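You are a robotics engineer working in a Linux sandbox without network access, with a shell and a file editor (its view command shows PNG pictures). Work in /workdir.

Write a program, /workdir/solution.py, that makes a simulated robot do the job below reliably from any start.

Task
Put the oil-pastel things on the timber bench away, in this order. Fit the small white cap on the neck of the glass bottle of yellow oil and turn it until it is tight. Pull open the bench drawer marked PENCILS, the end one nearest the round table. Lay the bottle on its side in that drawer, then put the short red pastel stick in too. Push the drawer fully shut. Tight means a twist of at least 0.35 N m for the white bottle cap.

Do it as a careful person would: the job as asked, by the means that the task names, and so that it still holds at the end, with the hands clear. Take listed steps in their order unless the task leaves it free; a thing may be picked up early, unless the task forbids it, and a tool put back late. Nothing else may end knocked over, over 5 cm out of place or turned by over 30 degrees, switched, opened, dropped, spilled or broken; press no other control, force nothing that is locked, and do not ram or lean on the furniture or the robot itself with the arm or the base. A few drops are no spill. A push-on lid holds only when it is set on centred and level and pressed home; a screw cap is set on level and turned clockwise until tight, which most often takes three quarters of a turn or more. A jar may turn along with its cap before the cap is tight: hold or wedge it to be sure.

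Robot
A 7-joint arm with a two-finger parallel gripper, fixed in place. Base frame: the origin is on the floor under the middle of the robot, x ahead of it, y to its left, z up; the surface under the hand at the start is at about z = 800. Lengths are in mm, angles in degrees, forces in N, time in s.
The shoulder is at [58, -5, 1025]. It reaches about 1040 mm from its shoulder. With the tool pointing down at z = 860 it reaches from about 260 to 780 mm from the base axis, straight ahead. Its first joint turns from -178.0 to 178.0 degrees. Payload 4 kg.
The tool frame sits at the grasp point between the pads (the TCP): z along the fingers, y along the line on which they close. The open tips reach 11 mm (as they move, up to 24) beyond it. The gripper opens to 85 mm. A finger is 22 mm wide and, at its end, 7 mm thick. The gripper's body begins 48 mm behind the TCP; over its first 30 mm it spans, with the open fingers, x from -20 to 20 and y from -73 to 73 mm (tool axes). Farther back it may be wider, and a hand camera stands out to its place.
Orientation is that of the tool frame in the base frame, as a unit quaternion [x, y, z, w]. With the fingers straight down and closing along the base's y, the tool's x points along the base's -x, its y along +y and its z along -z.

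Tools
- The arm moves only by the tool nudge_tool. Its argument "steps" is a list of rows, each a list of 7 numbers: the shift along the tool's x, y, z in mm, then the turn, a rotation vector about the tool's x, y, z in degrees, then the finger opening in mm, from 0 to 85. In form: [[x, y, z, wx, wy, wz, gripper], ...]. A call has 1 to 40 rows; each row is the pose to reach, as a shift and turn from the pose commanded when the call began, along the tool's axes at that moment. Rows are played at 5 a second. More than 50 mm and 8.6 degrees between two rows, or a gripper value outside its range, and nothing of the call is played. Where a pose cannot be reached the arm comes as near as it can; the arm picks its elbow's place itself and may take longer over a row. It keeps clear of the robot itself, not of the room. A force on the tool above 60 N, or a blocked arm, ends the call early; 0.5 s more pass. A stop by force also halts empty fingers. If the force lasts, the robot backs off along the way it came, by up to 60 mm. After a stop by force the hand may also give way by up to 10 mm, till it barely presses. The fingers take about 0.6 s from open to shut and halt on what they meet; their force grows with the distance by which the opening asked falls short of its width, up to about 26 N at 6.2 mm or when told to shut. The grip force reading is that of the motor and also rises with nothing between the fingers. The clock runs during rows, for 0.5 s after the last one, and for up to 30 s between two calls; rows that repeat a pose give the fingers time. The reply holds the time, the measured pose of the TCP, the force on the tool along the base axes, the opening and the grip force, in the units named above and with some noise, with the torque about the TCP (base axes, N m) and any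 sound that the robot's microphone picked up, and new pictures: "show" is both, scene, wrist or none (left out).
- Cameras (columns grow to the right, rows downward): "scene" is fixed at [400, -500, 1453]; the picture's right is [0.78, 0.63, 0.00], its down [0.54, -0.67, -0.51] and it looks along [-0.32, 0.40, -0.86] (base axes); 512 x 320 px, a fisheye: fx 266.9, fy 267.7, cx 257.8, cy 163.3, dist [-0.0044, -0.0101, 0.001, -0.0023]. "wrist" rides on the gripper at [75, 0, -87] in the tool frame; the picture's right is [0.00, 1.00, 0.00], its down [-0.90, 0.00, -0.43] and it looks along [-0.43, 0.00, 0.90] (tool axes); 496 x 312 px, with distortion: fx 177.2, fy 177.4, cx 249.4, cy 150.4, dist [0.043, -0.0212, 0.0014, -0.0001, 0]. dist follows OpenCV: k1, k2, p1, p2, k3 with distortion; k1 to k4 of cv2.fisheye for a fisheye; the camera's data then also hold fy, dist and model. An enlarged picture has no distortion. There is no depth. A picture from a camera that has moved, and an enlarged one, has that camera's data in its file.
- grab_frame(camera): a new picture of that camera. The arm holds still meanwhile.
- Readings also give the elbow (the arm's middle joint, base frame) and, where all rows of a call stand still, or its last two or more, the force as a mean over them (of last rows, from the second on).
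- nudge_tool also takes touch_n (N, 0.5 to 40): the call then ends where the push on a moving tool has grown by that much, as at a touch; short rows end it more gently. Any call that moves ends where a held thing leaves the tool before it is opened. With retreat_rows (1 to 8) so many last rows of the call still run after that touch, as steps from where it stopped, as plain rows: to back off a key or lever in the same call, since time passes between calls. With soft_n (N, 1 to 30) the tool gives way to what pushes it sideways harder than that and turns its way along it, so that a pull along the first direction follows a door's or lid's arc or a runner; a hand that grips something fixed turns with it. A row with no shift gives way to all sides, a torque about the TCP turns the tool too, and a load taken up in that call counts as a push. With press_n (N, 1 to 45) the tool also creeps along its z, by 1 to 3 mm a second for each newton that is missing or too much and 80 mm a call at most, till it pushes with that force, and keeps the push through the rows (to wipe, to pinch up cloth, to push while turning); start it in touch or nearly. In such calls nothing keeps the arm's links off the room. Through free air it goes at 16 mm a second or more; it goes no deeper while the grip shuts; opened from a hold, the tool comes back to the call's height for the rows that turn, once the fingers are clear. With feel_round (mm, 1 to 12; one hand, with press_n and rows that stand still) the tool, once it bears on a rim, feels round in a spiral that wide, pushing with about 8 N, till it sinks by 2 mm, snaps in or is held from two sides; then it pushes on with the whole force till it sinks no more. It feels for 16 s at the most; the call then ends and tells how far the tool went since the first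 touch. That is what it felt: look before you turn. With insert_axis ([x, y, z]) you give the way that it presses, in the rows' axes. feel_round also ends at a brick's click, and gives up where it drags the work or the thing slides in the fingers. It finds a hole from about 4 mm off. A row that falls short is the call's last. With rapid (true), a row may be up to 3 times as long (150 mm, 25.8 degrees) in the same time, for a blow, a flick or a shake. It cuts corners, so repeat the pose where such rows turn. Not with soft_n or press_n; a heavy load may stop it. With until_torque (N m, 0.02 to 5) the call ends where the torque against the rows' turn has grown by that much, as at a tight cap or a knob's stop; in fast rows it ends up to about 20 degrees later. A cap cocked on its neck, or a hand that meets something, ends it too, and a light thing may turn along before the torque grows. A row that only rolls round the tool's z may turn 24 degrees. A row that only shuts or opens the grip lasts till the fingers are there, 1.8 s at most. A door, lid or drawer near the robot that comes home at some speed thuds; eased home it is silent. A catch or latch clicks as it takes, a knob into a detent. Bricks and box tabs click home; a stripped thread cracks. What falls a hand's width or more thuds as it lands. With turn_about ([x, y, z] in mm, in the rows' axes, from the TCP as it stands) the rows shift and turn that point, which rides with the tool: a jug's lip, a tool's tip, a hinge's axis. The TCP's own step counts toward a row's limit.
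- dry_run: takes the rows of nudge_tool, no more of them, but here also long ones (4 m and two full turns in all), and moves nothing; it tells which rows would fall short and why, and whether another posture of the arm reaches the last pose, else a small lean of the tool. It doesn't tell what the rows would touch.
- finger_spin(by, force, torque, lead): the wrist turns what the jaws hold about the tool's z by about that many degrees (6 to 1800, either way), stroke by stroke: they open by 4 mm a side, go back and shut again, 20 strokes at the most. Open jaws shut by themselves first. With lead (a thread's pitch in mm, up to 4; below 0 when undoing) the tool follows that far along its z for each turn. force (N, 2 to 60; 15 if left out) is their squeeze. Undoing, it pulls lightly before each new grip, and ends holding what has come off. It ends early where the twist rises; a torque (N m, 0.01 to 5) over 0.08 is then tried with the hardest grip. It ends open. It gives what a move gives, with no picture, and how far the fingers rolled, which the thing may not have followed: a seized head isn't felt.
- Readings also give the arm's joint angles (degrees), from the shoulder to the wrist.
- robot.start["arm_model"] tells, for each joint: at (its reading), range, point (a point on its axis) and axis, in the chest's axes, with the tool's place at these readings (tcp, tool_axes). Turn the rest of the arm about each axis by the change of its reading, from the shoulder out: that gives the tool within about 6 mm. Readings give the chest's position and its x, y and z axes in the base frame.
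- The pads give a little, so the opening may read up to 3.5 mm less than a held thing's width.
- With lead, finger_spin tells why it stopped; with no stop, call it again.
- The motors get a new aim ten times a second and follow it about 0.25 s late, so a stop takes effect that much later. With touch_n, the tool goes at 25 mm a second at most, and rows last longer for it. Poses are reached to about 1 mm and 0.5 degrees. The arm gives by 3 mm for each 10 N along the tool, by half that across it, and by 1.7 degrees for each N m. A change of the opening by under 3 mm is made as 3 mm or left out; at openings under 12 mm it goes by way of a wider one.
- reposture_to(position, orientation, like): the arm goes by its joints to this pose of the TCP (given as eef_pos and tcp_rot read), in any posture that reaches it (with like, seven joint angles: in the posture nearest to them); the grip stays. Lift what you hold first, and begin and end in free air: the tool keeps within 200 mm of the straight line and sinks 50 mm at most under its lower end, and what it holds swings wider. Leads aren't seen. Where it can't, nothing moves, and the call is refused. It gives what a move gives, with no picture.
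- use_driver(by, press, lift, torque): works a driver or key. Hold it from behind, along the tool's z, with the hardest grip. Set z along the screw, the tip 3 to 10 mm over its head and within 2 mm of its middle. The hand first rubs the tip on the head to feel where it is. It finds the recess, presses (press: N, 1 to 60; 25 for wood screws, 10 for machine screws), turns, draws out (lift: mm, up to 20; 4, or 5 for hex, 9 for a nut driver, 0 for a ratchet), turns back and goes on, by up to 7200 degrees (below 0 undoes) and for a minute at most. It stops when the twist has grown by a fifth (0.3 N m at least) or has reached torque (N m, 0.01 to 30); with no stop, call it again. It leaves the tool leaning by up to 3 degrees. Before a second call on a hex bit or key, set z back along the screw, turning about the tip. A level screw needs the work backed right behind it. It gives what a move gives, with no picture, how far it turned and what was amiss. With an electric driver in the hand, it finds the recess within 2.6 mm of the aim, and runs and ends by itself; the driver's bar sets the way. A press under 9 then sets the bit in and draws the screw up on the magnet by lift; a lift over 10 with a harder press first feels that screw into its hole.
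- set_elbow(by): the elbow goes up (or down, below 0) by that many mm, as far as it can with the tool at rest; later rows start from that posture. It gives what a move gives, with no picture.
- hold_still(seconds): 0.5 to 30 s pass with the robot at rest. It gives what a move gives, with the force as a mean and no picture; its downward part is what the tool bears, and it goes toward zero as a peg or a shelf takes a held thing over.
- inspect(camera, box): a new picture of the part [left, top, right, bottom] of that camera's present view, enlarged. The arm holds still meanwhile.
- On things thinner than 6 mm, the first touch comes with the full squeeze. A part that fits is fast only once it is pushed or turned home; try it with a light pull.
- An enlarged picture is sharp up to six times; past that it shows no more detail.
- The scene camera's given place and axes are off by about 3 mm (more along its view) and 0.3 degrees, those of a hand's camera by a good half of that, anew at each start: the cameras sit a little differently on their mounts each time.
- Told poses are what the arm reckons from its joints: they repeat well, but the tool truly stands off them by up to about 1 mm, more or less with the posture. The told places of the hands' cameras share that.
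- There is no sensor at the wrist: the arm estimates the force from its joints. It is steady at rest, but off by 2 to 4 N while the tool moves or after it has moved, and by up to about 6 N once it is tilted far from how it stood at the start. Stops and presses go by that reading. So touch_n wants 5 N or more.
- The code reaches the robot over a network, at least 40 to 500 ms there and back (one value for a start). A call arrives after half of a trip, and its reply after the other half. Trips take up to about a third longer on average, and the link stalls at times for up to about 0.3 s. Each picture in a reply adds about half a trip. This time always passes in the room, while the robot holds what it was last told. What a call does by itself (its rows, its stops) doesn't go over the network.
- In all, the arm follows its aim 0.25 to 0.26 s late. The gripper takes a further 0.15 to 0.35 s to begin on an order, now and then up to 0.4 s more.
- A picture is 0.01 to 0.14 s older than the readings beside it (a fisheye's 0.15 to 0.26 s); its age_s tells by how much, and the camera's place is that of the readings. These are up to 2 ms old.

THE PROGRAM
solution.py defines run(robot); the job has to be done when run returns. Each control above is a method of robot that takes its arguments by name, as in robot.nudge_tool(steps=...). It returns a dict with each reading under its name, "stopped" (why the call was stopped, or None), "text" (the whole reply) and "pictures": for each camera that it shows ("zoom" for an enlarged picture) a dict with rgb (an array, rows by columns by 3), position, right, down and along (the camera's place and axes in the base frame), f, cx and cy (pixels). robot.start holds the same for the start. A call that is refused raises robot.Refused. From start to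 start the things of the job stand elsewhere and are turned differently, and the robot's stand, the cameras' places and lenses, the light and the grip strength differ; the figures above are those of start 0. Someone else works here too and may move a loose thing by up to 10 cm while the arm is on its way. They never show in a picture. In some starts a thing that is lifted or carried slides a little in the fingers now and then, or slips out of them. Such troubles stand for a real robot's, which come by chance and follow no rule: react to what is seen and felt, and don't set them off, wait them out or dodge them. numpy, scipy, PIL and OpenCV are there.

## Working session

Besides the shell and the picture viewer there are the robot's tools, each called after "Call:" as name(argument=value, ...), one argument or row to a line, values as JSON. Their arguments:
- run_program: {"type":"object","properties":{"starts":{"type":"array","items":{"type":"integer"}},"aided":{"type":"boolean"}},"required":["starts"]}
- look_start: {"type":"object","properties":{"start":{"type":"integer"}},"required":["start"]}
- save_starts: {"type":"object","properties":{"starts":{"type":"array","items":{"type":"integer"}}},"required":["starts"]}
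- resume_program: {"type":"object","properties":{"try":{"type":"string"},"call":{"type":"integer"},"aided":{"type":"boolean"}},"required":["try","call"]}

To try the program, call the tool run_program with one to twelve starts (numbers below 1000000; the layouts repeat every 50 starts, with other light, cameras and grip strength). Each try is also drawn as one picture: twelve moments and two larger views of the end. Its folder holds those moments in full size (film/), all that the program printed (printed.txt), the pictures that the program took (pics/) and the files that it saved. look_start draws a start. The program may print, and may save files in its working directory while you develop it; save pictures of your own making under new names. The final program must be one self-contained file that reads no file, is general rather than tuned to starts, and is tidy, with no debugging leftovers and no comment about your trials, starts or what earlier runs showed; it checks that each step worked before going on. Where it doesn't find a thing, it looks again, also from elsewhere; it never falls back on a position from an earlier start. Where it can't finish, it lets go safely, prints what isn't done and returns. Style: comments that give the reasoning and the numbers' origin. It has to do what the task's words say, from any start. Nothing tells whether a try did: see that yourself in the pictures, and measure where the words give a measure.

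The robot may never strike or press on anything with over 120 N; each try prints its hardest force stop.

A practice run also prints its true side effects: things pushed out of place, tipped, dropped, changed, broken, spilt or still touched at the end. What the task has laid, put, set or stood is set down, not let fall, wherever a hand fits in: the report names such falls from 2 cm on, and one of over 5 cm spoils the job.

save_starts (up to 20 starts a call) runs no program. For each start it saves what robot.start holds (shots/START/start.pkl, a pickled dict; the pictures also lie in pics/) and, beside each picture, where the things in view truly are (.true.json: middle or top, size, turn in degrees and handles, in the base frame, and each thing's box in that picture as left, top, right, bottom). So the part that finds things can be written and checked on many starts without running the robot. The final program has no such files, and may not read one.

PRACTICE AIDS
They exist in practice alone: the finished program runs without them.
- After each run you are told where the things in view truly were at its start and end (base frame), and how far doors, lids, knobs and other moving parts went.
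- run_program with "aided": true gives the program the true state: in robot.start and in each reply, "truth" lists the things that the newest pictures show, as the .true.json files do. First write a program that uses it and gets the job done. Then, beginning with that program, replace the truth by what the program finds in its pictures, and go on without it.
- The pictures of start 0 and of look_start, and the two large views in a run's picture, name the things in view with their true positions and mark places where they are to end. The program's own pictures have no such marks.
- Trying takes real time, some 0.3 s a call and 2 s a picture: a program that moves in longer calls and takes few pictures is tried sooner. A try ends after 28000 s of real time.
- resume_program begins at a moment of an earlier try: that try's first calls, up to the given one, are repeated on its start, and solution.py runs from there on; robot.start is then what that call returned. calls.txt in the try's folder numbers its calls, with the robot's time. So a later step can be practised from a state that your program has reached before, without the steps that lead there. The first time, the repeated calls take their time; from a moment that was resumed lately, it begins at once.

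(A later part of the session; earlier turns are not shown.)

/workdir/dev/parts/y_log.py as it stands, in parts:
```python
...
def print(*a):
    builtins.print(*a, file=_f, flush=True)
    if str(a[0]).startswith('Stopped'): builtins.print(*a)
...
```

Call:
run_program(
  starts=[114,115,116,117,118,119,120,121,122,123,124,125],
  aided=true,
)

```text
start 114: the program ran to its end; ended at 295 s after 170 calls; force stops 0; side effects: none; picture: runs/025_start114/film.png
truly, at the start (base frame, mm): linseed oil bottle middle [902.0, -71.0, 871.0], turned 140.0 degrees; pencils drawer middle [799.0, -308.0, 670.0], slid to 0.0 (shut 0.0, open 340.0); dark red pastel middle [682.0, -277.0, 806.0], turned -95.0 degrees
truly, at the end (base frame, mm): pencils drawer middle [799.0, -308.0, 670.0], slid to 0.0 (shut 0.0, open 340.0)
truly, parts that move: pencils drawer slides from 0 (shut) to 340 (open) mm: 0 at the start, 0 to 267.8 on the way, 0 at the end; rags drawer slides from 0 (shut) to 340 (open) mm: 0 at the start, 0 to 0 on the way, 0 at the end

start 115: the program ran to its end; ended at 313 s after 171 calls; force stops 0; side effects: none; picture: runs/025_start115/film.png
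truly, at the start (base frame, mm): linseed oil bottle middle [591.0, -234.0, 871.0], turned 172.0 degrees; pencils drawer middle [697.0, -233.0, 670.0], slid to 0.0 (shut 0.0, open 340.0); dark red pastel middle [812.0, -126.0, 806.0], turned 171.0 degrees; white bottle cap middle [630.0, -50.0, 811.0], turned -90.0 degrees
truly, at the end (base frame, mm): pencils drawer middle [697.0, -233.0, 670.0], slid to -0.0 (shut 0.0, open 340.0)
truly, parts that move: pencils drawer slides from 0 (shut) to 340 (open) mm: 0 at the start, 0 to 269.5 on the way, -0 at the end; rags drawer slides from 0 (shut) to 340 (open) mm: 0 at the start, 0 to 0 on the way, 0 at the end

start 116: the program ran to its end; ended at 41 s after 27 calls; force stops 0; side effects: oil bottle is still touched; picture: runs/025_start116/film.png
truly, at the start (base frame, mm): linseed oil bottle middle [153.0, 981.0, 871.0], turned 9.0 degrees; pencils drawer middle [233.0, 697.0, 670.0], slid to 0.0 (shut 0.0, open 340.0); dark red pastel middle [202.0, 859.0, 806.0], turned -107.0 degrees
truly, at the end (base frame, mm): linseed oil bottle middle [153.0, 977.0, 872.0], turned 8.0 degrees; pencils drawer middle [233.0, 697.0, 670.0], slid to 0.0 (shut 0.0, open 340.0); dark red pastel middle [202.0, 859.0, 806.0], turned -107.0 degrees; oak panel middle [110.0, 1295.0, 806.0], turned -2.0 degrees; sanding block middle [300.0, 1300.0, 815.0], turned 80.0 degrees; raw linen canvas middle [550.0, 875.0, 809.0], turned 2.0 degrees
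truly, parts that move: pencils drawer slides from 0 (shut) to 340 (open) mm: 0 at the start, 0 to 0 on the way, 0 at the end
Stopped: the arm was stopped while carrying. Not done: capping the bottle, opening the drawer, laying the bottle in the drawer, putting the pastel in, shutting the drawer.

start 117: the program ran to its end; ended at 357 s after 191 calls; force stops 0; side effects: none; picture: runs/025_start117/film.png
truly, at the start (base frame, mm): linseed oil bottle middle [803.0, 360.0, 871.0], turned -27.0 degrees; pencils drawer middle [747.0, 417.0, 670.0], slid to 0.0 (shut 0.0, open 340.0); dark red pastel middle [646.0, 532.0, 806.0], turned -67.0 degrees
truly, at the end (base frame, mm): pencils drawer middle [747.0, 417.0, 670.0], slid to -0.0 (shut 0.0, open 340.0)
truly, parts that move: pencils drawer slides from 0 (shut) to 340 (open) mm: 0 at the start, 0 to 268.4 on the way, -0 at the end; rags drawer slides from 0 (shut) to 340 (open) mm: 0 at the start, 0 to 0 on the way, 0 at the end

start 118: the program ran to its end; ended at 310 s after 190 calls; force stops 0; side effects: none; picture: runs/025_start118/film.png
truly, at the start (base frame, mm): linseed oil bottle middle [619.0, 639.0, 871.0], turned -6.0 degrees; pencils drawer middle [728.0, 399.0, 670.0], slid to 0.0 (shut 0.0, open 340.0)
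truly, at the end (base frame, mm): pencils drawer middle [728.0, 399.0, 670.0], slid to -0.0 (shut 0.0, open 340.0)
truly, parts that move: pencils drawer slides from 0 (shut) to 340 (open) mm: 0 at the start, 0 to 269.3 on the way, -0 at the end; rags drawer slides from 0 (shut) to 340 (open) mm: 0 at the start, 0 to 0 on the way, 0 at the end; easel board turns from 0 (shut) to 65 (open) degrees: -0 at the start, -0 to -0 on the way, -0 at the end

start 119: the program ran to its end; ended at 324 s after 192 calls; force stops 0; side effects: none; picture: runs/025_start119/film.png
truly, at the start (base frame, mm): linseed oil bottle middle [1034.0, -104.0, 871.0], turned -89.0 degrees; pencils drawer middle [747.0, -183.0, 670.0], slid to 0.0 (shut 0.0, open 340.0); dark red pastel middle [823.0, -211.0, 806.0], turned 137.0 degrees; white bottle cap middle [680.0, 0.0, 811.0], turned -90.0 degrees
truly, at the end (base frame, mm): pencils drawer middle [747.0, -183.0, 670.0], slid to 0.0 (shut 0.0, open 340.0)
truly, parts that move: pencils drawer slides from 0 (shut) to 340 (open) mm: 0 at the start, 0 to 269.5 on the way, 0 at the end; rags drawer slides from 0 (shut) to 340 (open) mm: 0 at the start, 0 to 0 on the way, 0 at the end

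start 120: the program ran to its end; ended at 346 s after 216 calls; force stops 0; side effects: none; picture: runs/025_start120/film.png
truly, at the start (base frame, mm): linseed oil bottle middle [374.0, -834.0, 871.0], turned -77.0 degrees; pencils drawer middle [367.0, -647.0, 670.0], slid to 0.0 (shut 0.0, open 340.0); dark red pastel middle [390.0, -689.0, 806.0], turned 95.0 degrees
truly, at the end (base frame, mm): pencils drawer middle [367.0, -647.0, 670.0], slid to -0.0 (shut 0.0, open 340.0)
truly, parts that move: pencils drawer slides from 0 (shut) to 340 (open) mm: 0 at the start, 0 to 269.2 on the way, -0 at the end; rags drawer slides from 0 (shut) to 340 (open) mm: 0 at the start, 0 to 0 on the way, 0 at the end

start 121: the program ran to its end; ended at 374 s after 212 calls; force stops 0; side effects: none; picture: runs/025_start121/film.png
truly, at the start (base frame, mm): linseed oil bottle middle [524.0, 443.0, 871.0], turned 3.0 degrees; pencils drawer middle [647.0, 367.0, 670.0], slid to 0.0 (shut 0.0, open 340.0); dark red pastel middle [793.0, 425.0, 806.0], turned 6.0 degrees
truly, at the end (base frame, mm): pencils drawer middle [647.0, 367.0, 670.0], slid to -0.0 (shut 0.0, open 340.0)
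truly, parts that move: pencils drawer slides from 0 (shut) to 340 (open) mm: 0 at the start, 0 to 267.5 on the way, -0 at the end; rags drawer slides from 0 (shut) to 340 (open) mm: 0 at the start, 0 to 0 on the way, 0 at the end

start 122: the program ran to its end; ended at 288 s after 175 calls; force stops 0; side effects: none; picture: runs/025_start122/film.png
truly, at the start (base frame, mm): linseed oil bottle middle [872.0, 100.0, 871.0], turned 45.0 degrees; pencils drawer middle [799.0, -237.0, 670.0], slid to 0.0 (shut 0.0, open 340.0); dark red pastel middle [712.0, -272.0, 806.0], turned -5.0 degrees; white bottle cap middle [622.0, -155.0, 811.0], turned -45.0 degrees
truly, at the end (base frame, mm): pencils drawer middle [799.0, -237.0, 670.0], slid to 0.0 (shut 0.0, open 340.0)
truly, parts that move: pencils drawer slides from 0 (shut) to 340 (open) mm: 0 at the start, 0 to 266.5 on the way, 0 at the end; rags drawer slides from 0 (shut) to 340 (open) mm: 0 at the start, 0 to 0 on the way, 0 at the end

start 123: the program ran to its end; ended at 288 s after 193 calls; force stops 0; side effects: none; picture: runs/025_start123/film.png
truly, at the start (base frame, mm): linseed oil bottle middle [724.0, 553.0, 871.0], turned -101.0 degrees; pencils drawer middle [597.0, 367.0, 670.0], slid to 0.0 (shut 0.0, open 340.0); dark red pastel middle [614.0, 129.0, 806.0], turned -78.0 degrees
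truly, at the end (base frame, mm): pencils drawer middle [597.0, 367.0, 670.0], slid to -0.0 (shut 0.0, open 340.0)
truly, parts that move: pencils drawer slides from 0 (shut) to 340 (open) mm: 0 at the start, 0 to 227.9 on the way, -0 at the end; rags drawer slides from 0 (shut) to 340 (open) mm: 0 at the start, 0 to 0 on the way, 0 at the end

start 124: the program ran to its end; ended at 298 s after 192 calls; force stops 0; side effects: none; picture: runs/025_start124/film.png
truly, at the start (base frame, mm): linseed oil bottle middle [805.0, 241.0, 871.0], turned -162.0 degrees; pencils drawer middle [647.0, 317.0, 670.0], slid to 0.0 (shut 0.0, open 340.0); dark red pastel middle [620.0, 233.0, 806.0], turned -49.0 degrees
truly, at the end (base frame, mm): pencils drawer middle [647.0, 317.0, 670.0], slid to 0.1 (shut 0.0, open 340.0)
truly, parts that move: pencils drawer slides from 0 (shut) to 340 (open) mm: 0 at the start, 0 to 266.3 on the way, 0.1 at the end; rags drawer slides from 0 (shut) to 340 (open) mm: 0 at the start, 0 to 0 on the way, 0 at the end; easel board turns from 0 (shut) to 65 (open) degrees: -0 at the start, -0 to -0 on the way, -0 at the end; stamps drawer slides from 0 (shut) to 340 (open) mm: 0 at the start, 0 to 0 on the way, 0 at the end

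start 125: the program ran to its end; ended at 331 s after 192 calls; force stops 0; side effects: none; picture: runs/025_start125/film.png
truly, at the start (base frame, mm): linseed oil bottle middle [646.0, -792.0, 871.0], turned -171.0 degrees; pencils drawer middle [399.0, -728.0, 670.0], slid to 0.0 (shut 0.0, open 340.0); dark red pastel middle [142.0, -886.0, 806.0], turned -150.0 degrees
truly, at the end (base frame, mm): pencils drawer middle [399.0, -728.0, 670.0], slid to 0.0 (shut 0.0, open 340.0)
truly, parts that move: pencils drawer slides from 0 (shut) to 340 (open) mm: 0 at the start, 0 to 269.3 on the way, 0 at the end; rags drawer slides from 0 (shut) to 340 (open) mm: 0 at the start, 0 to 0 on the way, 0 at the end; stamps drawer slides from 0 (shut) to 340 (open) mm: 0 at the start, 0 to 0 on the way, 0 at the end
```

```bash
cd /workdir; for d in runs/025_*; do echo == $d; grep -E "TRUTH|TORQUE|PALM|MOVED|NOT IN|REFUSED|left the|held cap" $d/log.txt | grep -v "lying=True, capped=True" | sed -E 's/Thing\(name=//g; s/middle=array//g; s/, heading=[^)]*\)?, lying=[A-Za-z]*, capped=[A-Za-z]*//g; s/TRUTH.*diff/diff/; s/\{.*tilt.: ([0-9]+).*/tilt \1/' | cut -c1-150 | tr '\n' ';'; echo; done; tail -5 runs/025_start116/log.txt | cut -c1-400
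```

```text
== runs/025_start114
held cap [-1.8 -0.9 14.5] tilt 1;diff 246.0;PALM AT 948.3;TORQUE [19. 20. 21. 18. 19. 28. 39. 32. 56. 69. 40. 85. 45. 62.] [1.1 0.4 0.1];diff 262.0;
== runs/025_start115
held cap [ 0.9  0.4 14.6] tilt 0;diff 249.0;PALM AT 947.7;TORQUE [-7. -9. -9. -8. -8. 14. 25. 32. 35. 64. 42. 49. 47. 48.] [-0.9  0.5  0. ];diff 263.0;
== runs/025_start116

== runs/025_start117
held cap [-0.1 -0.1 16.4] tilt 0;diff 246.0;PALM AT 947.8;TORQUE [ -3.  -3.  -6.  -7. -10.  22.  32.  37.  46.  44.  60.  54.  43.  44.] [-1.  -0.1 -0.1];diff 262.0;
== runs/025_start118
held cap [ 1.6  0.  15.9] tilt 0;diff 247.0;PALM AT 948.6;TORQUE [ -2.  -5. -15. -12. -12.  14.  23.  34.  65.  37.  42.  57.  46.  42.] [-0.8  0.1 -0.1];diff 262.0;
== runs/025_start119
held cap [ 0.   0.5 15.4] tilt 1;diff 247.0;PALM AT 947.6;TORQUE [-4. -1. -1.  0.  0. 24. 24. 28. 37. 37. 39. 39. 53. 44.] [ 0.1  0.7 -0. ];diff 261.0;MOVED 'bottle', ([ 677. , -124. ,  871.5])) -> 'bottle', ([ 674. , -128. ,  873.5]));
== runs/025_start120
held cap [-0.6  0.2 15.2] tilt 1;diff 246.0;PALM AT 947.8;TORQUE [-1. -5. -8. -4. -4. 18. 29. 29. 40. 50. 64. 50. 52. 57.] [-0.4  0.2 -0.1];diff 262.0;MOVED 'pastel', ([ 232., -560.,  806.])) -> 'pastel', ([ 230., -560.,  806.]));
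== runs/025_start121
held cap [-0.6  0.2 15.5] tilt 0;diff 247.0;PALM AT 947.0;TORQUE [15. 11. 11. 11. 13. 29. 46. 39. 41. 52. 54. 44. 49. 46.] [-1.2 -0.6 -0. ];diff 262.0;
== runs/025_start122
held cap [-0.8  0.1 15.5] tilt 0;diff 247.0;PALM AT 947.8;TORQUE [12. 11. 16. 11. 12. 27. 36. 40. 54. 46. 57. 36. 36. 54.] [-1.2  0.1  0. ];diff 262.0;REFUSED reposture_to it found no way there; nothing moved;
== runs/025_start123
held cap [-0.3  0.3 15.5] tilt 0;diff 246.0;PALM AT 947.4;TORQUE [ 8.  0. -2. -2. -3. 19. 37. 26. 45. 56. 43. 41. 45. 37.] [0.1 1.  0.1];diff 261.0;MOVED 'bottle', ([600. , 322. , 871.5])) -> 'bottle', ([600. , 318. , 873.5]));
== runs/025_start124
held cap [ 0.2  0.7 13.1] tilt 0;diff 247.0;PALM AT 947.5;TORQUE [-0.  3.  2.  1.  1. 45. 52. 40. 36. 46. 44. 47. 55. 51.] [0.9 0.1 0.1];diff 261.0;MOVED 'bottle', ([650. ,  61. , 871.5])) -> 'bottle', ([650. ,  56. , 873.5]));
== runs/025_start125
held cap [-1.2 -0.5 14.6] tilt 0;diff 249.0;PALM AT 947.4;TORQUE [-2.  2. -8.  2.  3. 32. 34. 34. 20. 42. 32. 30. 39. 55.] [ 0.5 -0.5 -0. ];diff 263.0;
24 t36 feel<pick<bring_near<rearrange<cap_bottle p [151.7, 979.4, 863.6] F [-2.6, -0.3, 0.6] M [-0.03, 0.01, -0.5] w 85.1 0.0 j [84, 78, -1, 37, 0, -3, 1] 
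25 t37 go<settle<pick<bring_near<rearrange<cap_bottle p [152.7, 977.8, 862.7] F [-2.9, 1.1, 0.2] M [0.0, 0.15, -0.58] w 85.1 0.0 j [84, 78, 0, 38, 0, -4, 0] 
26 t38 grip<pick<bring_near<rearrange<cap_bottle p [153.1, 977.8, 863.9] F [-2.3, 2.7, 0.7] M [0.17, 0.12, -0.44] w 56.0 22.2 j [84, 78, 0, 38, 0, -4, 0] mean force: [-2.28, 1.94, 0.46]
27 t40 carry<bring_near<rearrange<cap_bottle p [152.6, 974.1, 864.7] F [-2.9, 2.1, -2.6] M [0.03, -0.03, -0.63] w 56.0 22.1 j [84, 77, 0, 38, 0, -2, 0] stops so far: 1|stopped in row 5: the arm was blocked; the commanded pose is now the measured one
Stopped: the arm was stopped while carrying. Not done: capping the bottle, opening the drawer, laying the bottle in the drawer, putting the pastel in, shutting the drawer.
```

```bash
cd /workdir; cat > dev/moves.py <<'EOF'
import pickle,glob,sys,numpy as np
for d in sorted(sum([glob.glob(a) for a in sys.argv[1:]],[])):
    last={}; out=[]
    for f in sorted(glob.glob(d+'/v*.pkl')):
        v=pickle.load(open(f,'rb'))
        for n,t in v['truth'].items():
            c=np.array(t['centre'])
            if n in last and np.linalg.norm(c-last[n])>6 and 'drawer' not in n: out.append(f"{f.split('/')[-1][1:-4]}:{n.split()[-1]} {np.linalg.norm(c-last[n]):.0f}")
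            last[n]=c
    print(d[5:],'; '.join(out))
EOF
python dev/moves.py 'runs/02[45]_*' | cut -c1-260; cat runs/025_start120/printed.txt | head; grep -il "someone\|moved by" runs/02[45]*/*.txt; ls runs/025_start120
```

```text
calls.txt
film
film.png
log.txt
pics
printed.txt
solution.py
v001_survey.pkl
v002_survey.pkl
v003_survey.pkl
v004_search.pkl
v005_far_bottle.pkl
v006_far_cap.pkl
v007_far_pastel.pkl
v008_near_bottle.pkl
v009_zoom_bottle.pkl
v010_near_bottle.pkl
v011_zoom_bottle.pkl
v012_near_bottle.pkl
v013_zoom_bottle.pkl
v014_near_cap.pkl
v015_zoom_cap.pkl
v016_near_cap.pkl
v017_zoom_cap.pkl
v018_near_cap.pkl
v019_zoom_cap.pkl
v020_near_cap.pkl
v021_zoom_cap.pkl
v022_near_cap.pkl
v023_zoom_cap.pkl
v024_near_cap.pkl
v025_zoom_cap.pkl
v026_near_bottle.pkl
v027_zoom_bottle.pkl
v028_held.pkl
v029_heldzoom.pkl
v030_near_bottle.pkl
v031_zoom_bottle.pkl
v032_handle.pkl
v033_handlezoom.pkl
v034_near_bottle.pkl
v035_zoom_bottle.pkl
v036_near_bottle.pkl
v037_zoom_bottle.pkl
v038_near_bottle.pkl
v039_zoom_bottle.pkl
v040_near_bottle.pkl
v041_zoom_bottle.pkl
v042_near_pastel.pkl
v043_zoom_pastel.pkl
v044_near_pastel.pkl
v045_zoom_pastel.pkl
v046_near_pastel.pkl
v047_zoom_pastel.pkl
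v048_near_pastel.pkl
v049_zoom_pastel.pkl
v050_near_pastel.pkl
v051_zoom_pastel.pkl
v052_near_pastel.pkl
v053_zoom_pastel.pkl
v054_near_pastel.pkl
v055_zoom_pastel.pkl
v056_handle.pkl
v057_handlezoom.pklTraceback (most recent call last):
  File "/workdir/dev/moves.py", line 7, in <module>
    c=np.array(t['centre'])
               ~^^^^^^^^^^
KeyError: 'centre'
```

```bash
cd /workdir; sed -i "s/c=np.array(t\['centre'\])/c=np.array(t.get('centre',[0,0,0]))/" dev/moves.py; python dev/moves.py 'runs/02[45]_*' | cut -c1-260
```

```text
024_start108 014_near_cap:bottle 284; 020_near_bottle:cap 239; 024_near_bottle:cap 17; 026_handle:cap 26; 034_near_bottle:bottle 298; 034_near_bottle:cap 381; 042_near_pastel:pastel 414
024_start111 014_near_cap:bottle 329; 020_near_cap:cap 39; 026_near_bottle:cap 377; 030_near_bottle:cap 21; 032_handle:cap 27; 040_near_bottle:bottle 397; 040_near_bottle:cap 485; 048_near_pastel:pastel 308
024_start112 014_near_cap:bottle 263; 020_near_bottle:cap 200; 024_near_bottle:cap 17; 026_handle:cap 26; 034_near_bottle:bottle 343; 034_near_bottle:cap 348; 042_near_pastel:pastel 245
024_start113 014_near_cap:bottle 170; 020_near_bottle:cap 226; 024_near_bottle:cap 16; 028_near_bottle:cap 27; 034_near_bottle:bottle 538; 034_near_bottle:cap 519; 042_near_pastel:pastel 211; 048_near_pastel:pastel 348
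025_start114 014_near_cap:bottle 208; 020_near_bottle:cap 226; 024_near_bottle:cap 17; 026_handle:cap 27; 034_near_bottle:bottle 530; 034_near_bottle:cap 510; 042_near_pastel:pastel 345
025_start115 014_near_bottle:cap 252; 018_near_bottle:cap 17; 020_handle:cap 26; 028_near_bottle:bottle 285; 028_near_bottle:cap 367; 036_near_pastel:pastel 178; 042_near_pastel:pastel 360
025_start116 
025_start117 014_near_cap:bottle 233; 020_near_cap:cap 244; 026_near_bottle:cap 248; 030_near_bottle:cap 17; 032_handle:cap 26; 040_near_bottle:bottle 357; 040_near_bottle:cap 446; 048_near_pastel:pastel 253
025_start118 014_near_cap:bottle 323; 020_near_bottle:cap 247; 024_near_bottle:cap 18; 026_handle:cap 26; 034_near_bottle:bottle 288; 034_near_bottle:cap 305; 042_near_pastel:pastel 324; 048_near_pastel:pastel 301
025_start119 014_near_cap:bottle 358; 020_near_bottle:cap 210; 024_near_bottle:cap 20; 026_handle:cap 26; 034_near_bottle:bottle 306; 034_near_bottle:cap 393; 042_near_pastel:pastel 185; 048_near_pastel:pastel 309
025_start120 014_near_cap:bottle 276; 020_near_cap:cap 85; 026_near_bottle:cap 313; 030_near_bottle:cap 18; 032_handle:cap 27; 040_near_bottle:bottle 348; 040_near_bottle:cap 439; 048_near_pastel:pastel 206; 054_near_pastel:pastel 350
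025_start121 014_near_cap:bottle 207; 020_near_cap:cap 125; 026_near_bottle:cap 247; 030_near_bottle:cap 17; 032_handle:cap 26; 040_near_bottle:bottle 358; 040_near_bottle:cap 393; 048_near_pastel:pastel 264; 054_near_pastel:pastel 252
025_start122 014_near_cap:bottle 201; 020_near_bottle:cap 236; 024_near_bottle:cap 18; 028_near_bottle:cap 26; 034_near_bottle:bottle 518; 034_near_bottle:cap 573; 042_near_pastel:pastel 261
025_start123 014_near_cap:bottle 262; 020_near_cap:cap 81; 026_near_bottle:cap 243; 030_near_bottle:cap 19; 032_handle:cap 25; 040_near_bottle:bottle 351; 040_near_bottle:cap 421; 048_near_pastel:pastel 446
025_start124 014_near_cap:bottle 238; 020_near_cap:cap 110; 026_near_bottle:cap 384; 030_near_bottle:cap 20; 032_handle:cap 26; 040_near_bottle:bottle 426; 040_near_bottle:cap 514; 048_near_pastel:pastel 346
025_start125 014_near_cap:bottle 371; 020_near_bottle:cap 224; 024_near_bottle:cap 17; 026_handle:cap 27; 034_near_bottle:bottle 275; 034_near_bottle:cap 296; 042_near_pastel:pastel 355; 048_near_pastel:pastel 299
```

```bash
cd /workdir; cat > dev/vl.py <<'EOF'
import pickle,glob,cv2,numpy as np
def load(f):
    v=pickle.load(open(f,'rb')); v['pic']['rgb']=cv2.imdecode(v['pic']['rgb'],1); v['file']=f; return v
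def files(tag,runs='0[12][0-9]_*'):
    return sorted(glob.glob(f'/workdir/runs/{runs}/v*_{tag}.pkl'))
def mont(ims,cols,out,scale=1,labels=None):
    ims=[cv2.resize(i,None,fx=scale,fy=scale,interpolation=cv2.INTER_AREA if scale<1 else cv2.INTER_CUBIC) if scale!=1 else i for i in ims]
    h=max(i.shape[0] for i in ims); w=max(i.shape[1] for i in ims); rows=-(-len(ims)//cols)
    M=np.zeros((rows*h,cols*w,3),np.uint8)
    for k,i in enumerate(ims):
        if i.ndim==2: i=np.dstack([i]*3)
        y,x=k//cols*h,k%cols*w; M[y:y+i.shape[0],x:x+i.shape[1]]=i
        if labels: cv2.putText(M,str(labels[k]),(x+2,y+12),0,0.42,(0,255,255),1)
    cv2.imwrite(out,M[...,::-1])
def lab(f): p=f.split('/'); return p[-2].split('start')[1]+':'+p[-1][1:4]
EOF
cd dev; python - <<'EOF'
from vl import *
fs=files('search','02[45]_*')
mont([load(f)['pic']['rgb'] for f in fs],4,'../view/a.png',labels=[lab(f) for f in fs])
v=load(fs[0]); print({k:(x if k!='rgb' else x.shape) for k,x in v['pic'].items()})
v=load(files('zoom_cap')[0]); print({k:(x if k!='rgb' else x.shape) for k,x in v['pic'].items()})
EOF
```

```text
{'position': array([ 181.1,  597.2, 1229.6]), 'right': array([ 0.98  , -0.199 ,  0.0036]), 'down': array([-0.1975, -0.9746, -0.105 ]), 'along': array([ 0.0244,  0.1023, -0.9945]), 'f': 177.2, 'cx': 249.4, 'cy': 150.4, 'fy': 177.4, 'dist': array([ 0.043 , -0.0212,  0.0014, -0.0001,  0.    ]), 'model': 'radial', 'age_s': 0.105, 'rgb': (312, 496, 3)}
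{'position': array([ 572.4,  542.5, 1118.5]), 'right': array([ 0.7264, -0.6872, -0.0047]), 'down': array([-0.6612, -0.7008,  0.2678]), 'along': array([-0.1873, -0.1914, -0.9635]), 'f': 978.2, 'cx': 244.8, 'cy': 467.6, 'age_s': 0.024, 'rgb': (312, 496, 3)}
```

View /workdir/view/a.png

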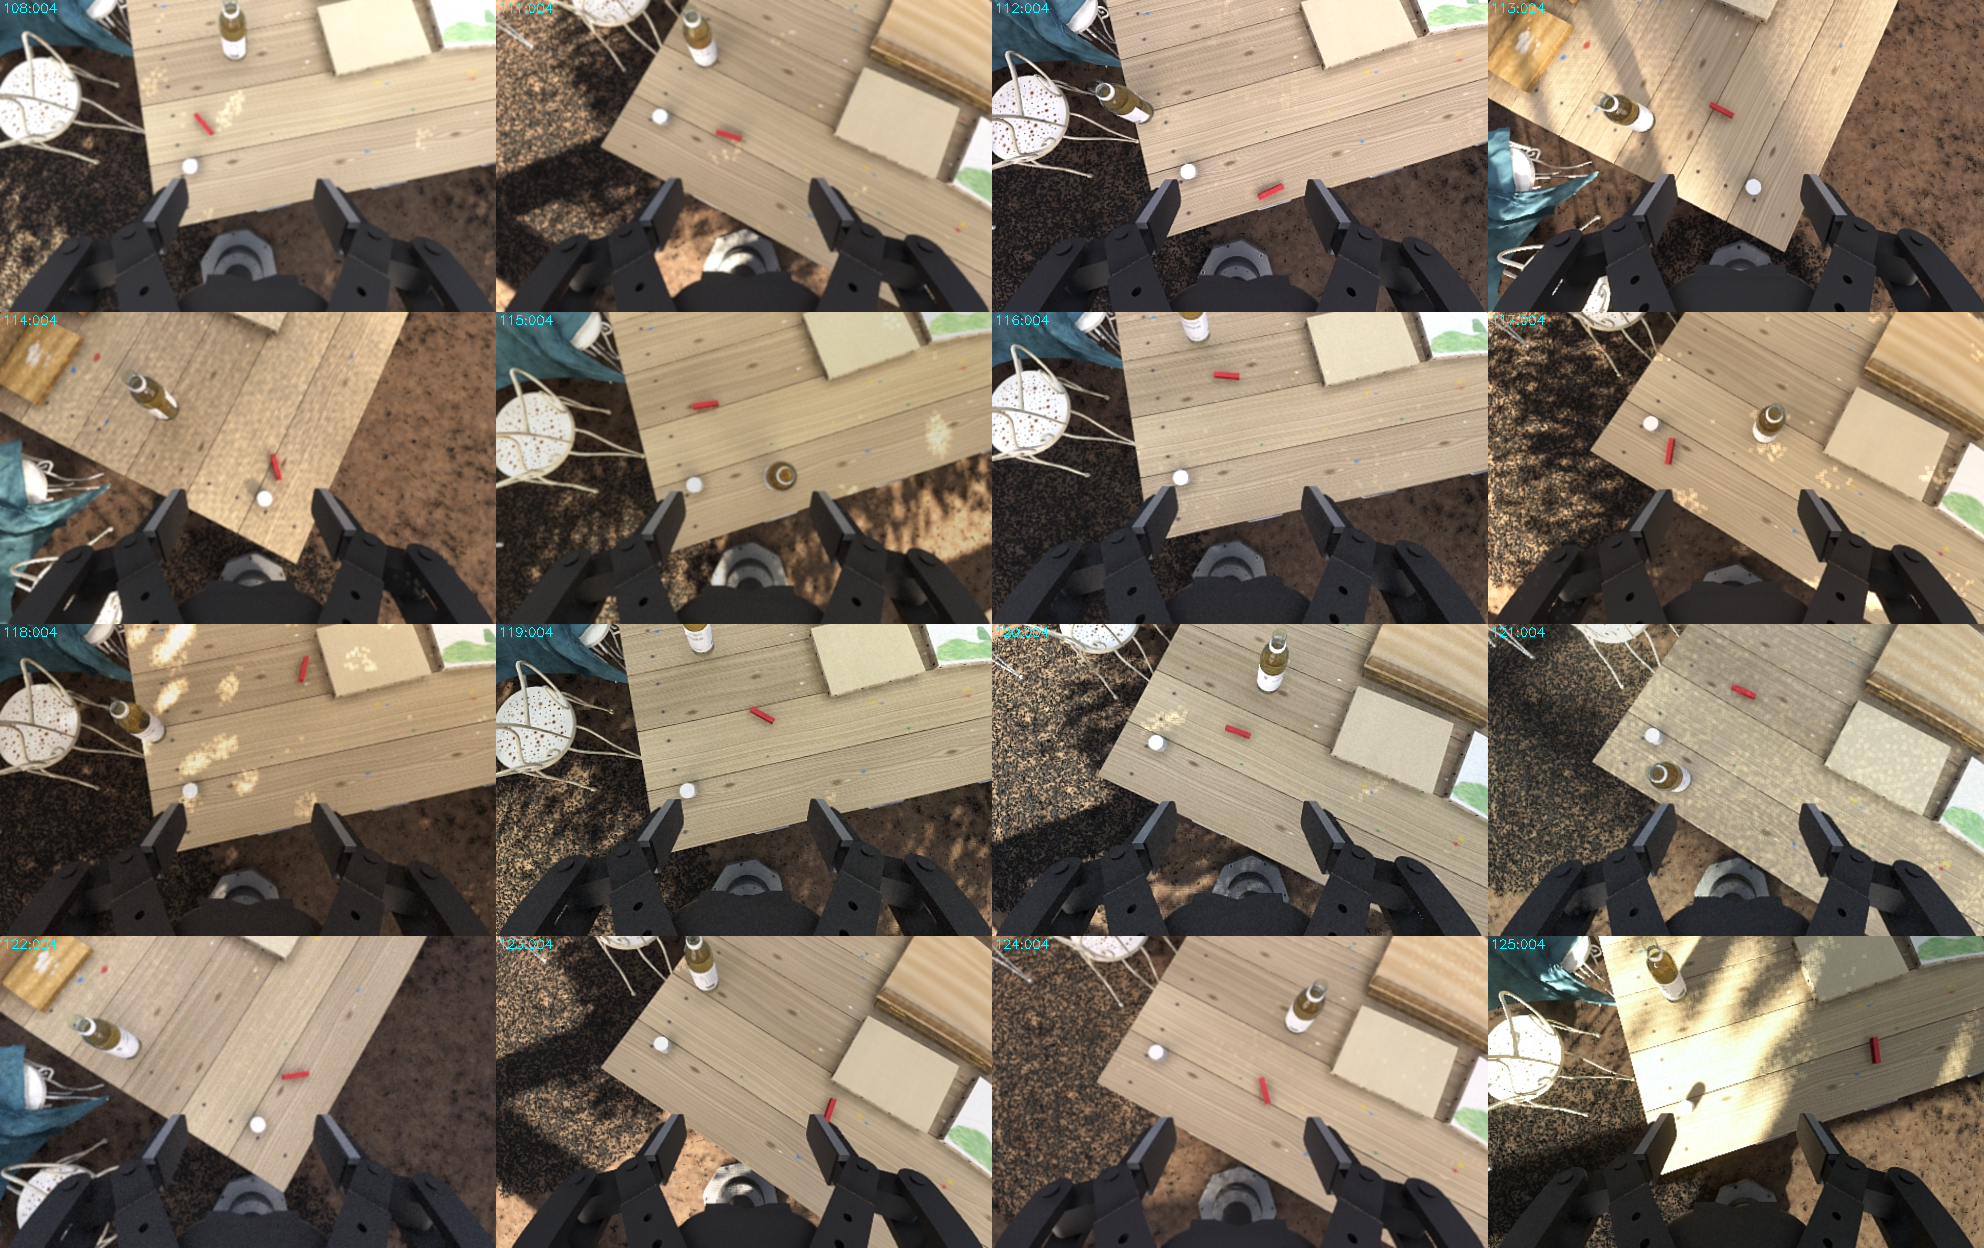

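```bash
cd /workdir/dev; python - <<'EOF'
from vl import *
fs=[]
for r in ('025_start125','025_start118','025_start114','025_start121'):
    fs+=files('far_cap',r)+files('zoom_cap',r)[-3:]+files('heldzoom',r)
mont([load(f)['pic']['rgb'] for f in fs],5,'../view/a.png',0.75,labels=[lab(f) for f in fs])
fs=[]
for r in ('025_start125','025_start118','025_start114','025_start115'):
    fs+=files('far_bottle',r)+files('zoom_bottle',r)
    while len(fs)%10: fs.append(fs[-1])
mont([load(f)['pic']['rgb'] for f in fs],5,'../view/b.png',0.75,labels=[lab(f) for f in fs])
EOF
```

```text
(no output)
```

View /workdir/view/a.png

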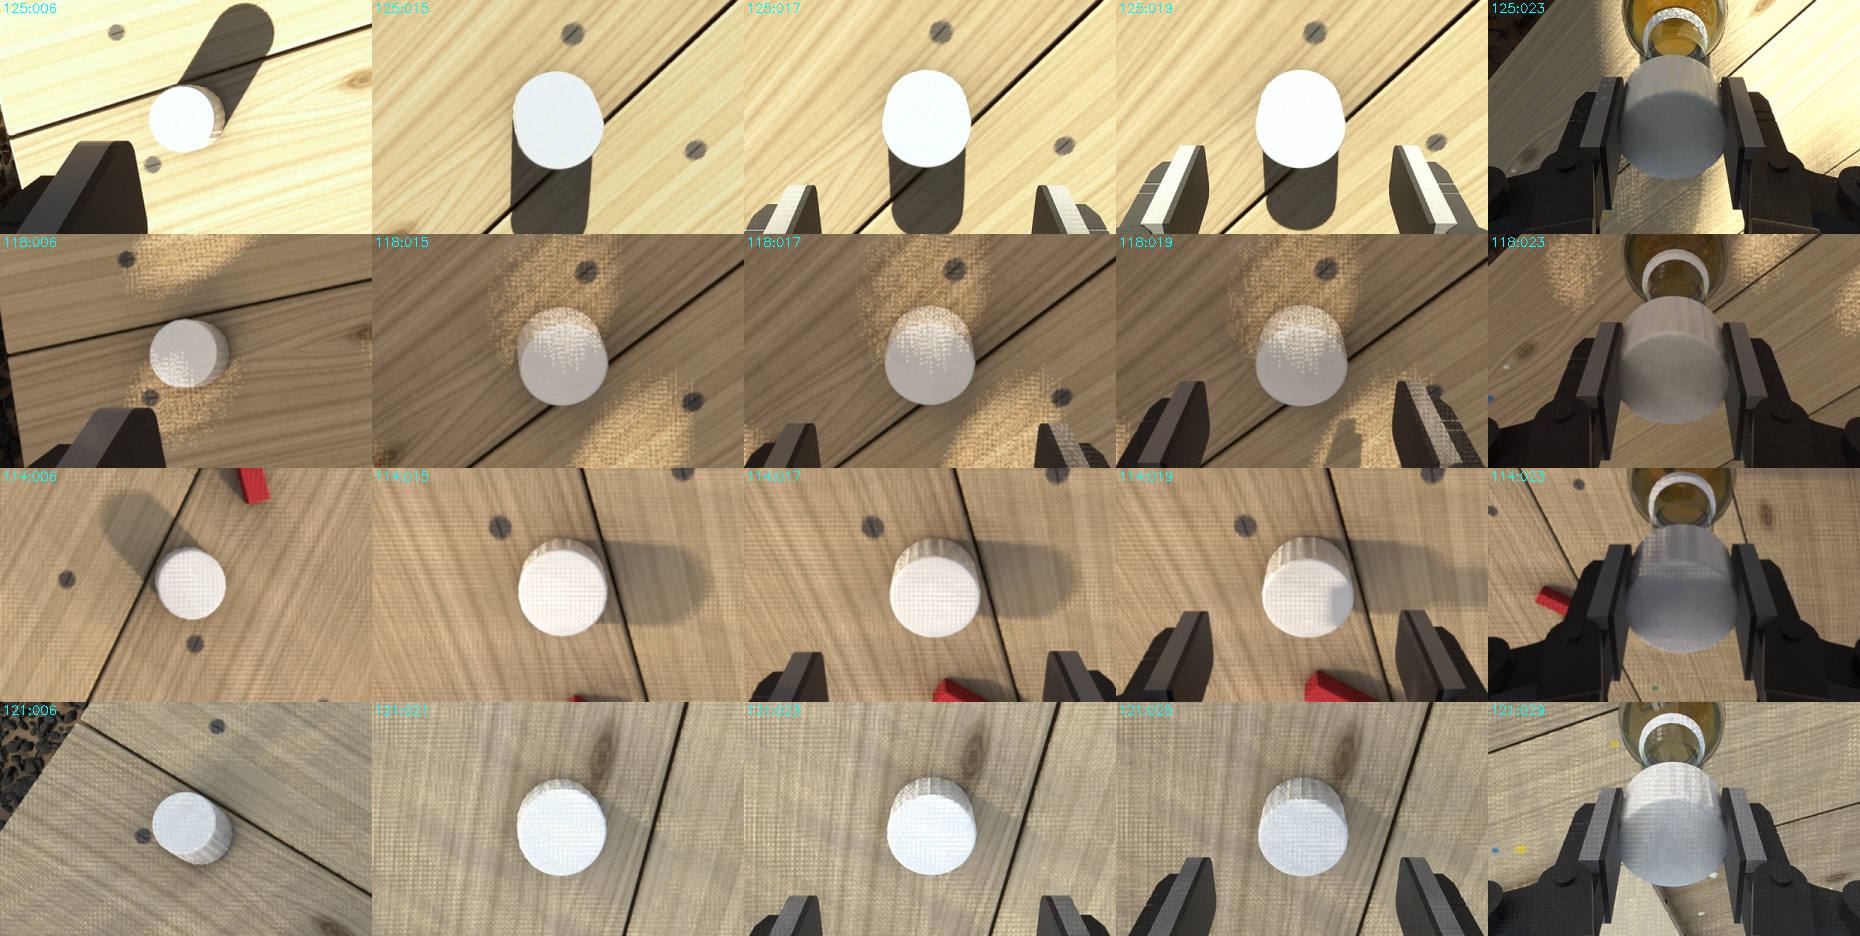

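View /workdir/view/b.png

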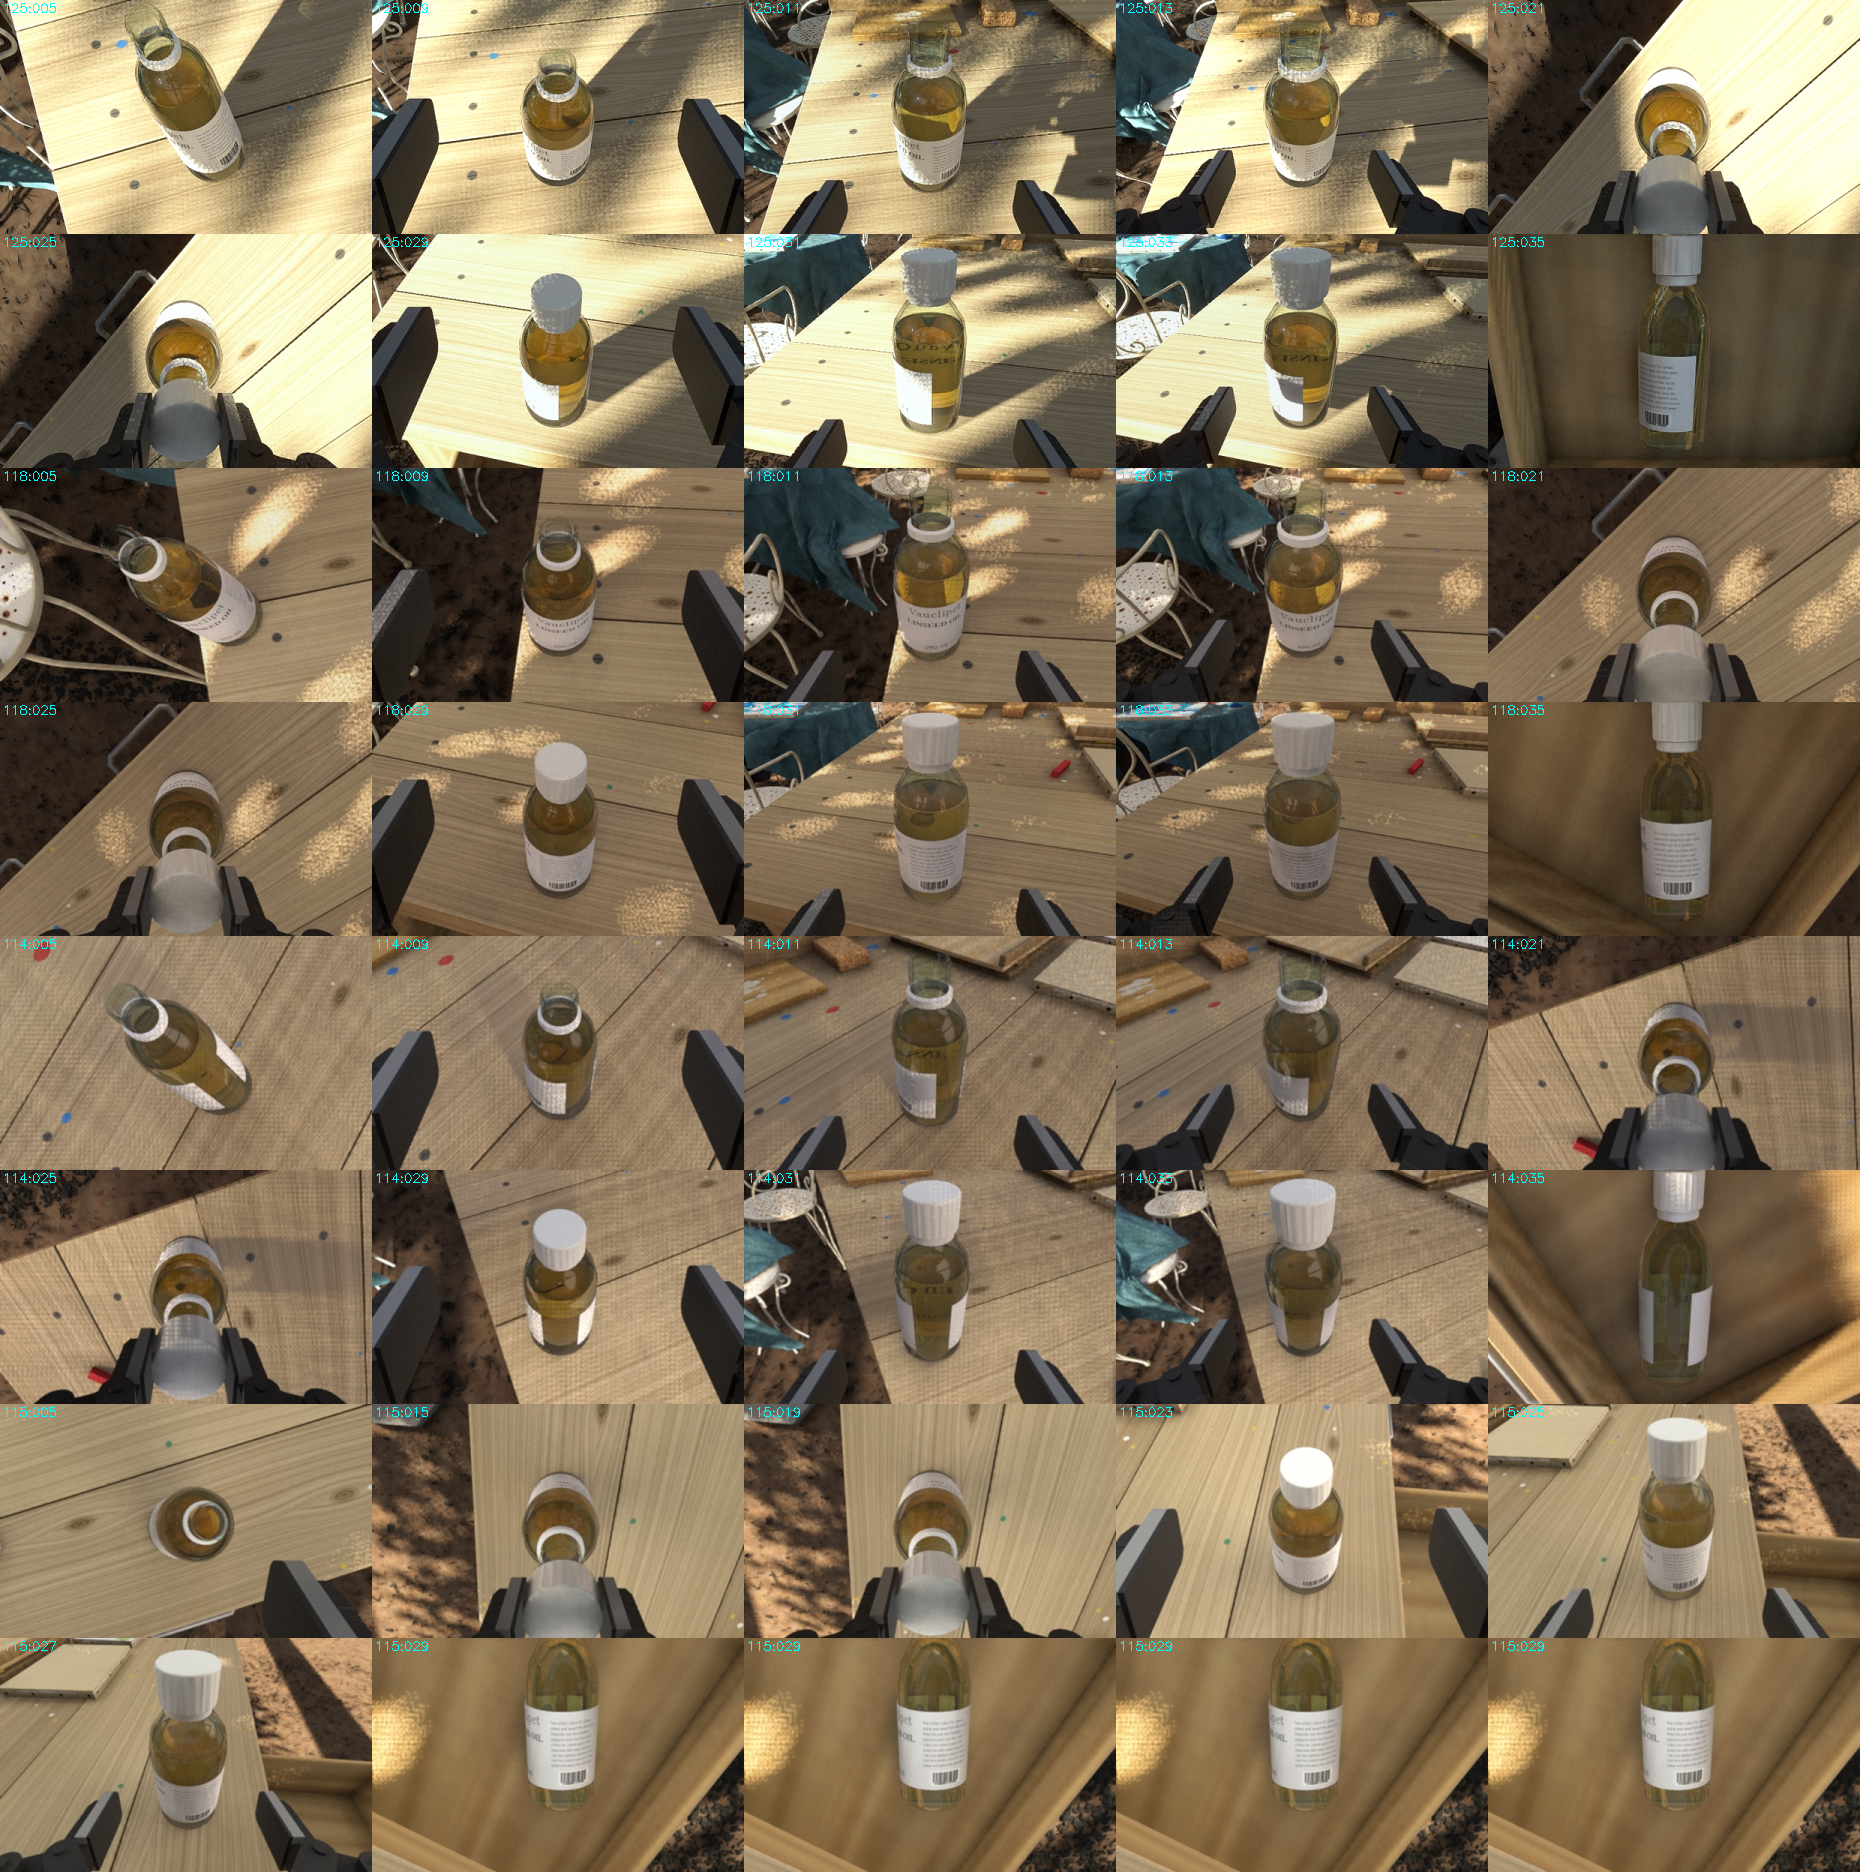

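```bash
cd /workdir/dev; python - <<'EOF'
from vl import *
fs=files('handlezoom','025_*')[:20]
mont([load(f)['pic']['rgb'] for f in fs],5,'../view/a.png',0.7,labels=[lab(f) for f in fs])
EOF
cat > parts/c1_view.py <<'EOF'


class View:
    """A picture with its camera."""

    def __init__(self, picture):
        self.rgb = picture["rgb"]
        self.position = np.array(picture["position"], float)
        self.axes = np.column_stack([picture["right"], picture["down"], picture["along"]])
        self.focal = np.array([picture["f"], picture.get("fy", picture["f"])])
        self.centre = np.array([picture["cx"], picture["cy"]])
        self.distortion = np.array(picture.get("dist", np.zeros(5)), float)
        self.size = np.array(self.rgb.shape[1::-1])

    def project(self, points):
        """Column and row of points; far outside the picture for those that are behind."""
        local = (points - self.position) @ self.axes
        flat = local[..., :2] / np.maximum(local[..., 2:], 1e-3)
        x, y = flat[..., :1], flat[..., 1:]
        k1, k2, p1, p2, k3 = self.distortion
        # The polynomial holds within the picture only, and would fold far points back into it.
        square = np.minimum(x * x + y * y, 3)
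        bend = 1 + square * (k1 + square * (k2 + square * k3)) + 2 * np.clip(p1 * y + p2 * x, -0.01, 0.01)
        return (flat * bend + square * (p2, p1)) * self.focal + self.centre

    def sample(self, image, points):
        """An image's values at points; NaN outside of it."""
        pixels = self.project(points).reshape(-1, points.shape[-2], 2).astype(np.float32)
        values = cv2.remap(image, np.clip(pixels, -9, 9999), None, cv2.INTER_LINEAR, borderValue=[np.nan] * 4)
        return values.reshape(points.shape[:-1] + image.shape[2:])
EOF
cat > vv.py <<'EOF'
import sys
from vl import *
def ns(*parts):
    g={}; exec(compile(''.join(open(f'/workdir/dev/parts/{p}.py').read() for p in parts),'sol','exec'),g); return g
def true_bench(v):
    dr=v['truth'].get('pencils drawer')
    if dr is None: return None
    a=-np.array(dr['axis'][:2],float); a/=np.linalg.norm(a); u=np.array([-a[1],a[0]]); h=np.array(dr['handles'][0][:2])+a*dr.get('slid_to',0)
    T=np.eye(4); T[:2,0]=a; T[:2,1]=u; T[:2,3]=h+25*a+280*u; return T
EOF
python - <<'EOF'
from vv import *
g=ns('a_head','c1_view'); View=g['View']
ims=[];L=[]
for r in ('025_start125','025_start113','025_start118','025_start121','025_start120','025_start122'):
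    r=r.replace('025_start113','024_start113')
    fs=files('survey',r); vs=[load(f) for f in fs]; B=true_bench(load(files('search',r)[0]))
    X,Y=np.meshgrid(np.arange(900,-200,-2.5),np.arange(200,-1300,-2.5),indexing='ij')
    P=g['to_base'](B,np.dstack([X,Y,0*X+800])); best=np.full(X.shape,1e9); M=np.zeros(X.shape+(3,))
    for v in vs:
        w=View(v['pic']); im=w.rgb.astype(np.float32); im[175:]=np.nan
        s=w.sample(im,P); d=np.linalg.norm(P-w.position,axis=-1); ok=np.isfinite(s[...,0])&(d<best); M[ok]=s[ok]; best[ok]=d[ok]
    ims.append(M.astype(np.uint8)); L.append(r[-3:])
print(load(files('search',r)[0])['truth']['pencils drawer'])
mont(ims,3,'../view/b.png',labels=L)
EOF
```

```text
{'name': 'pencils drawer', 'centre': [799.0, -237.0, 670.0], 'handles': [[642.0, -394.0, 690.0]], 'moves': 'slides', 'axis': [-0.71, -0.71, 0.0], 'now': 0.0, 'shut_open': [0.0, 340.0]}
```

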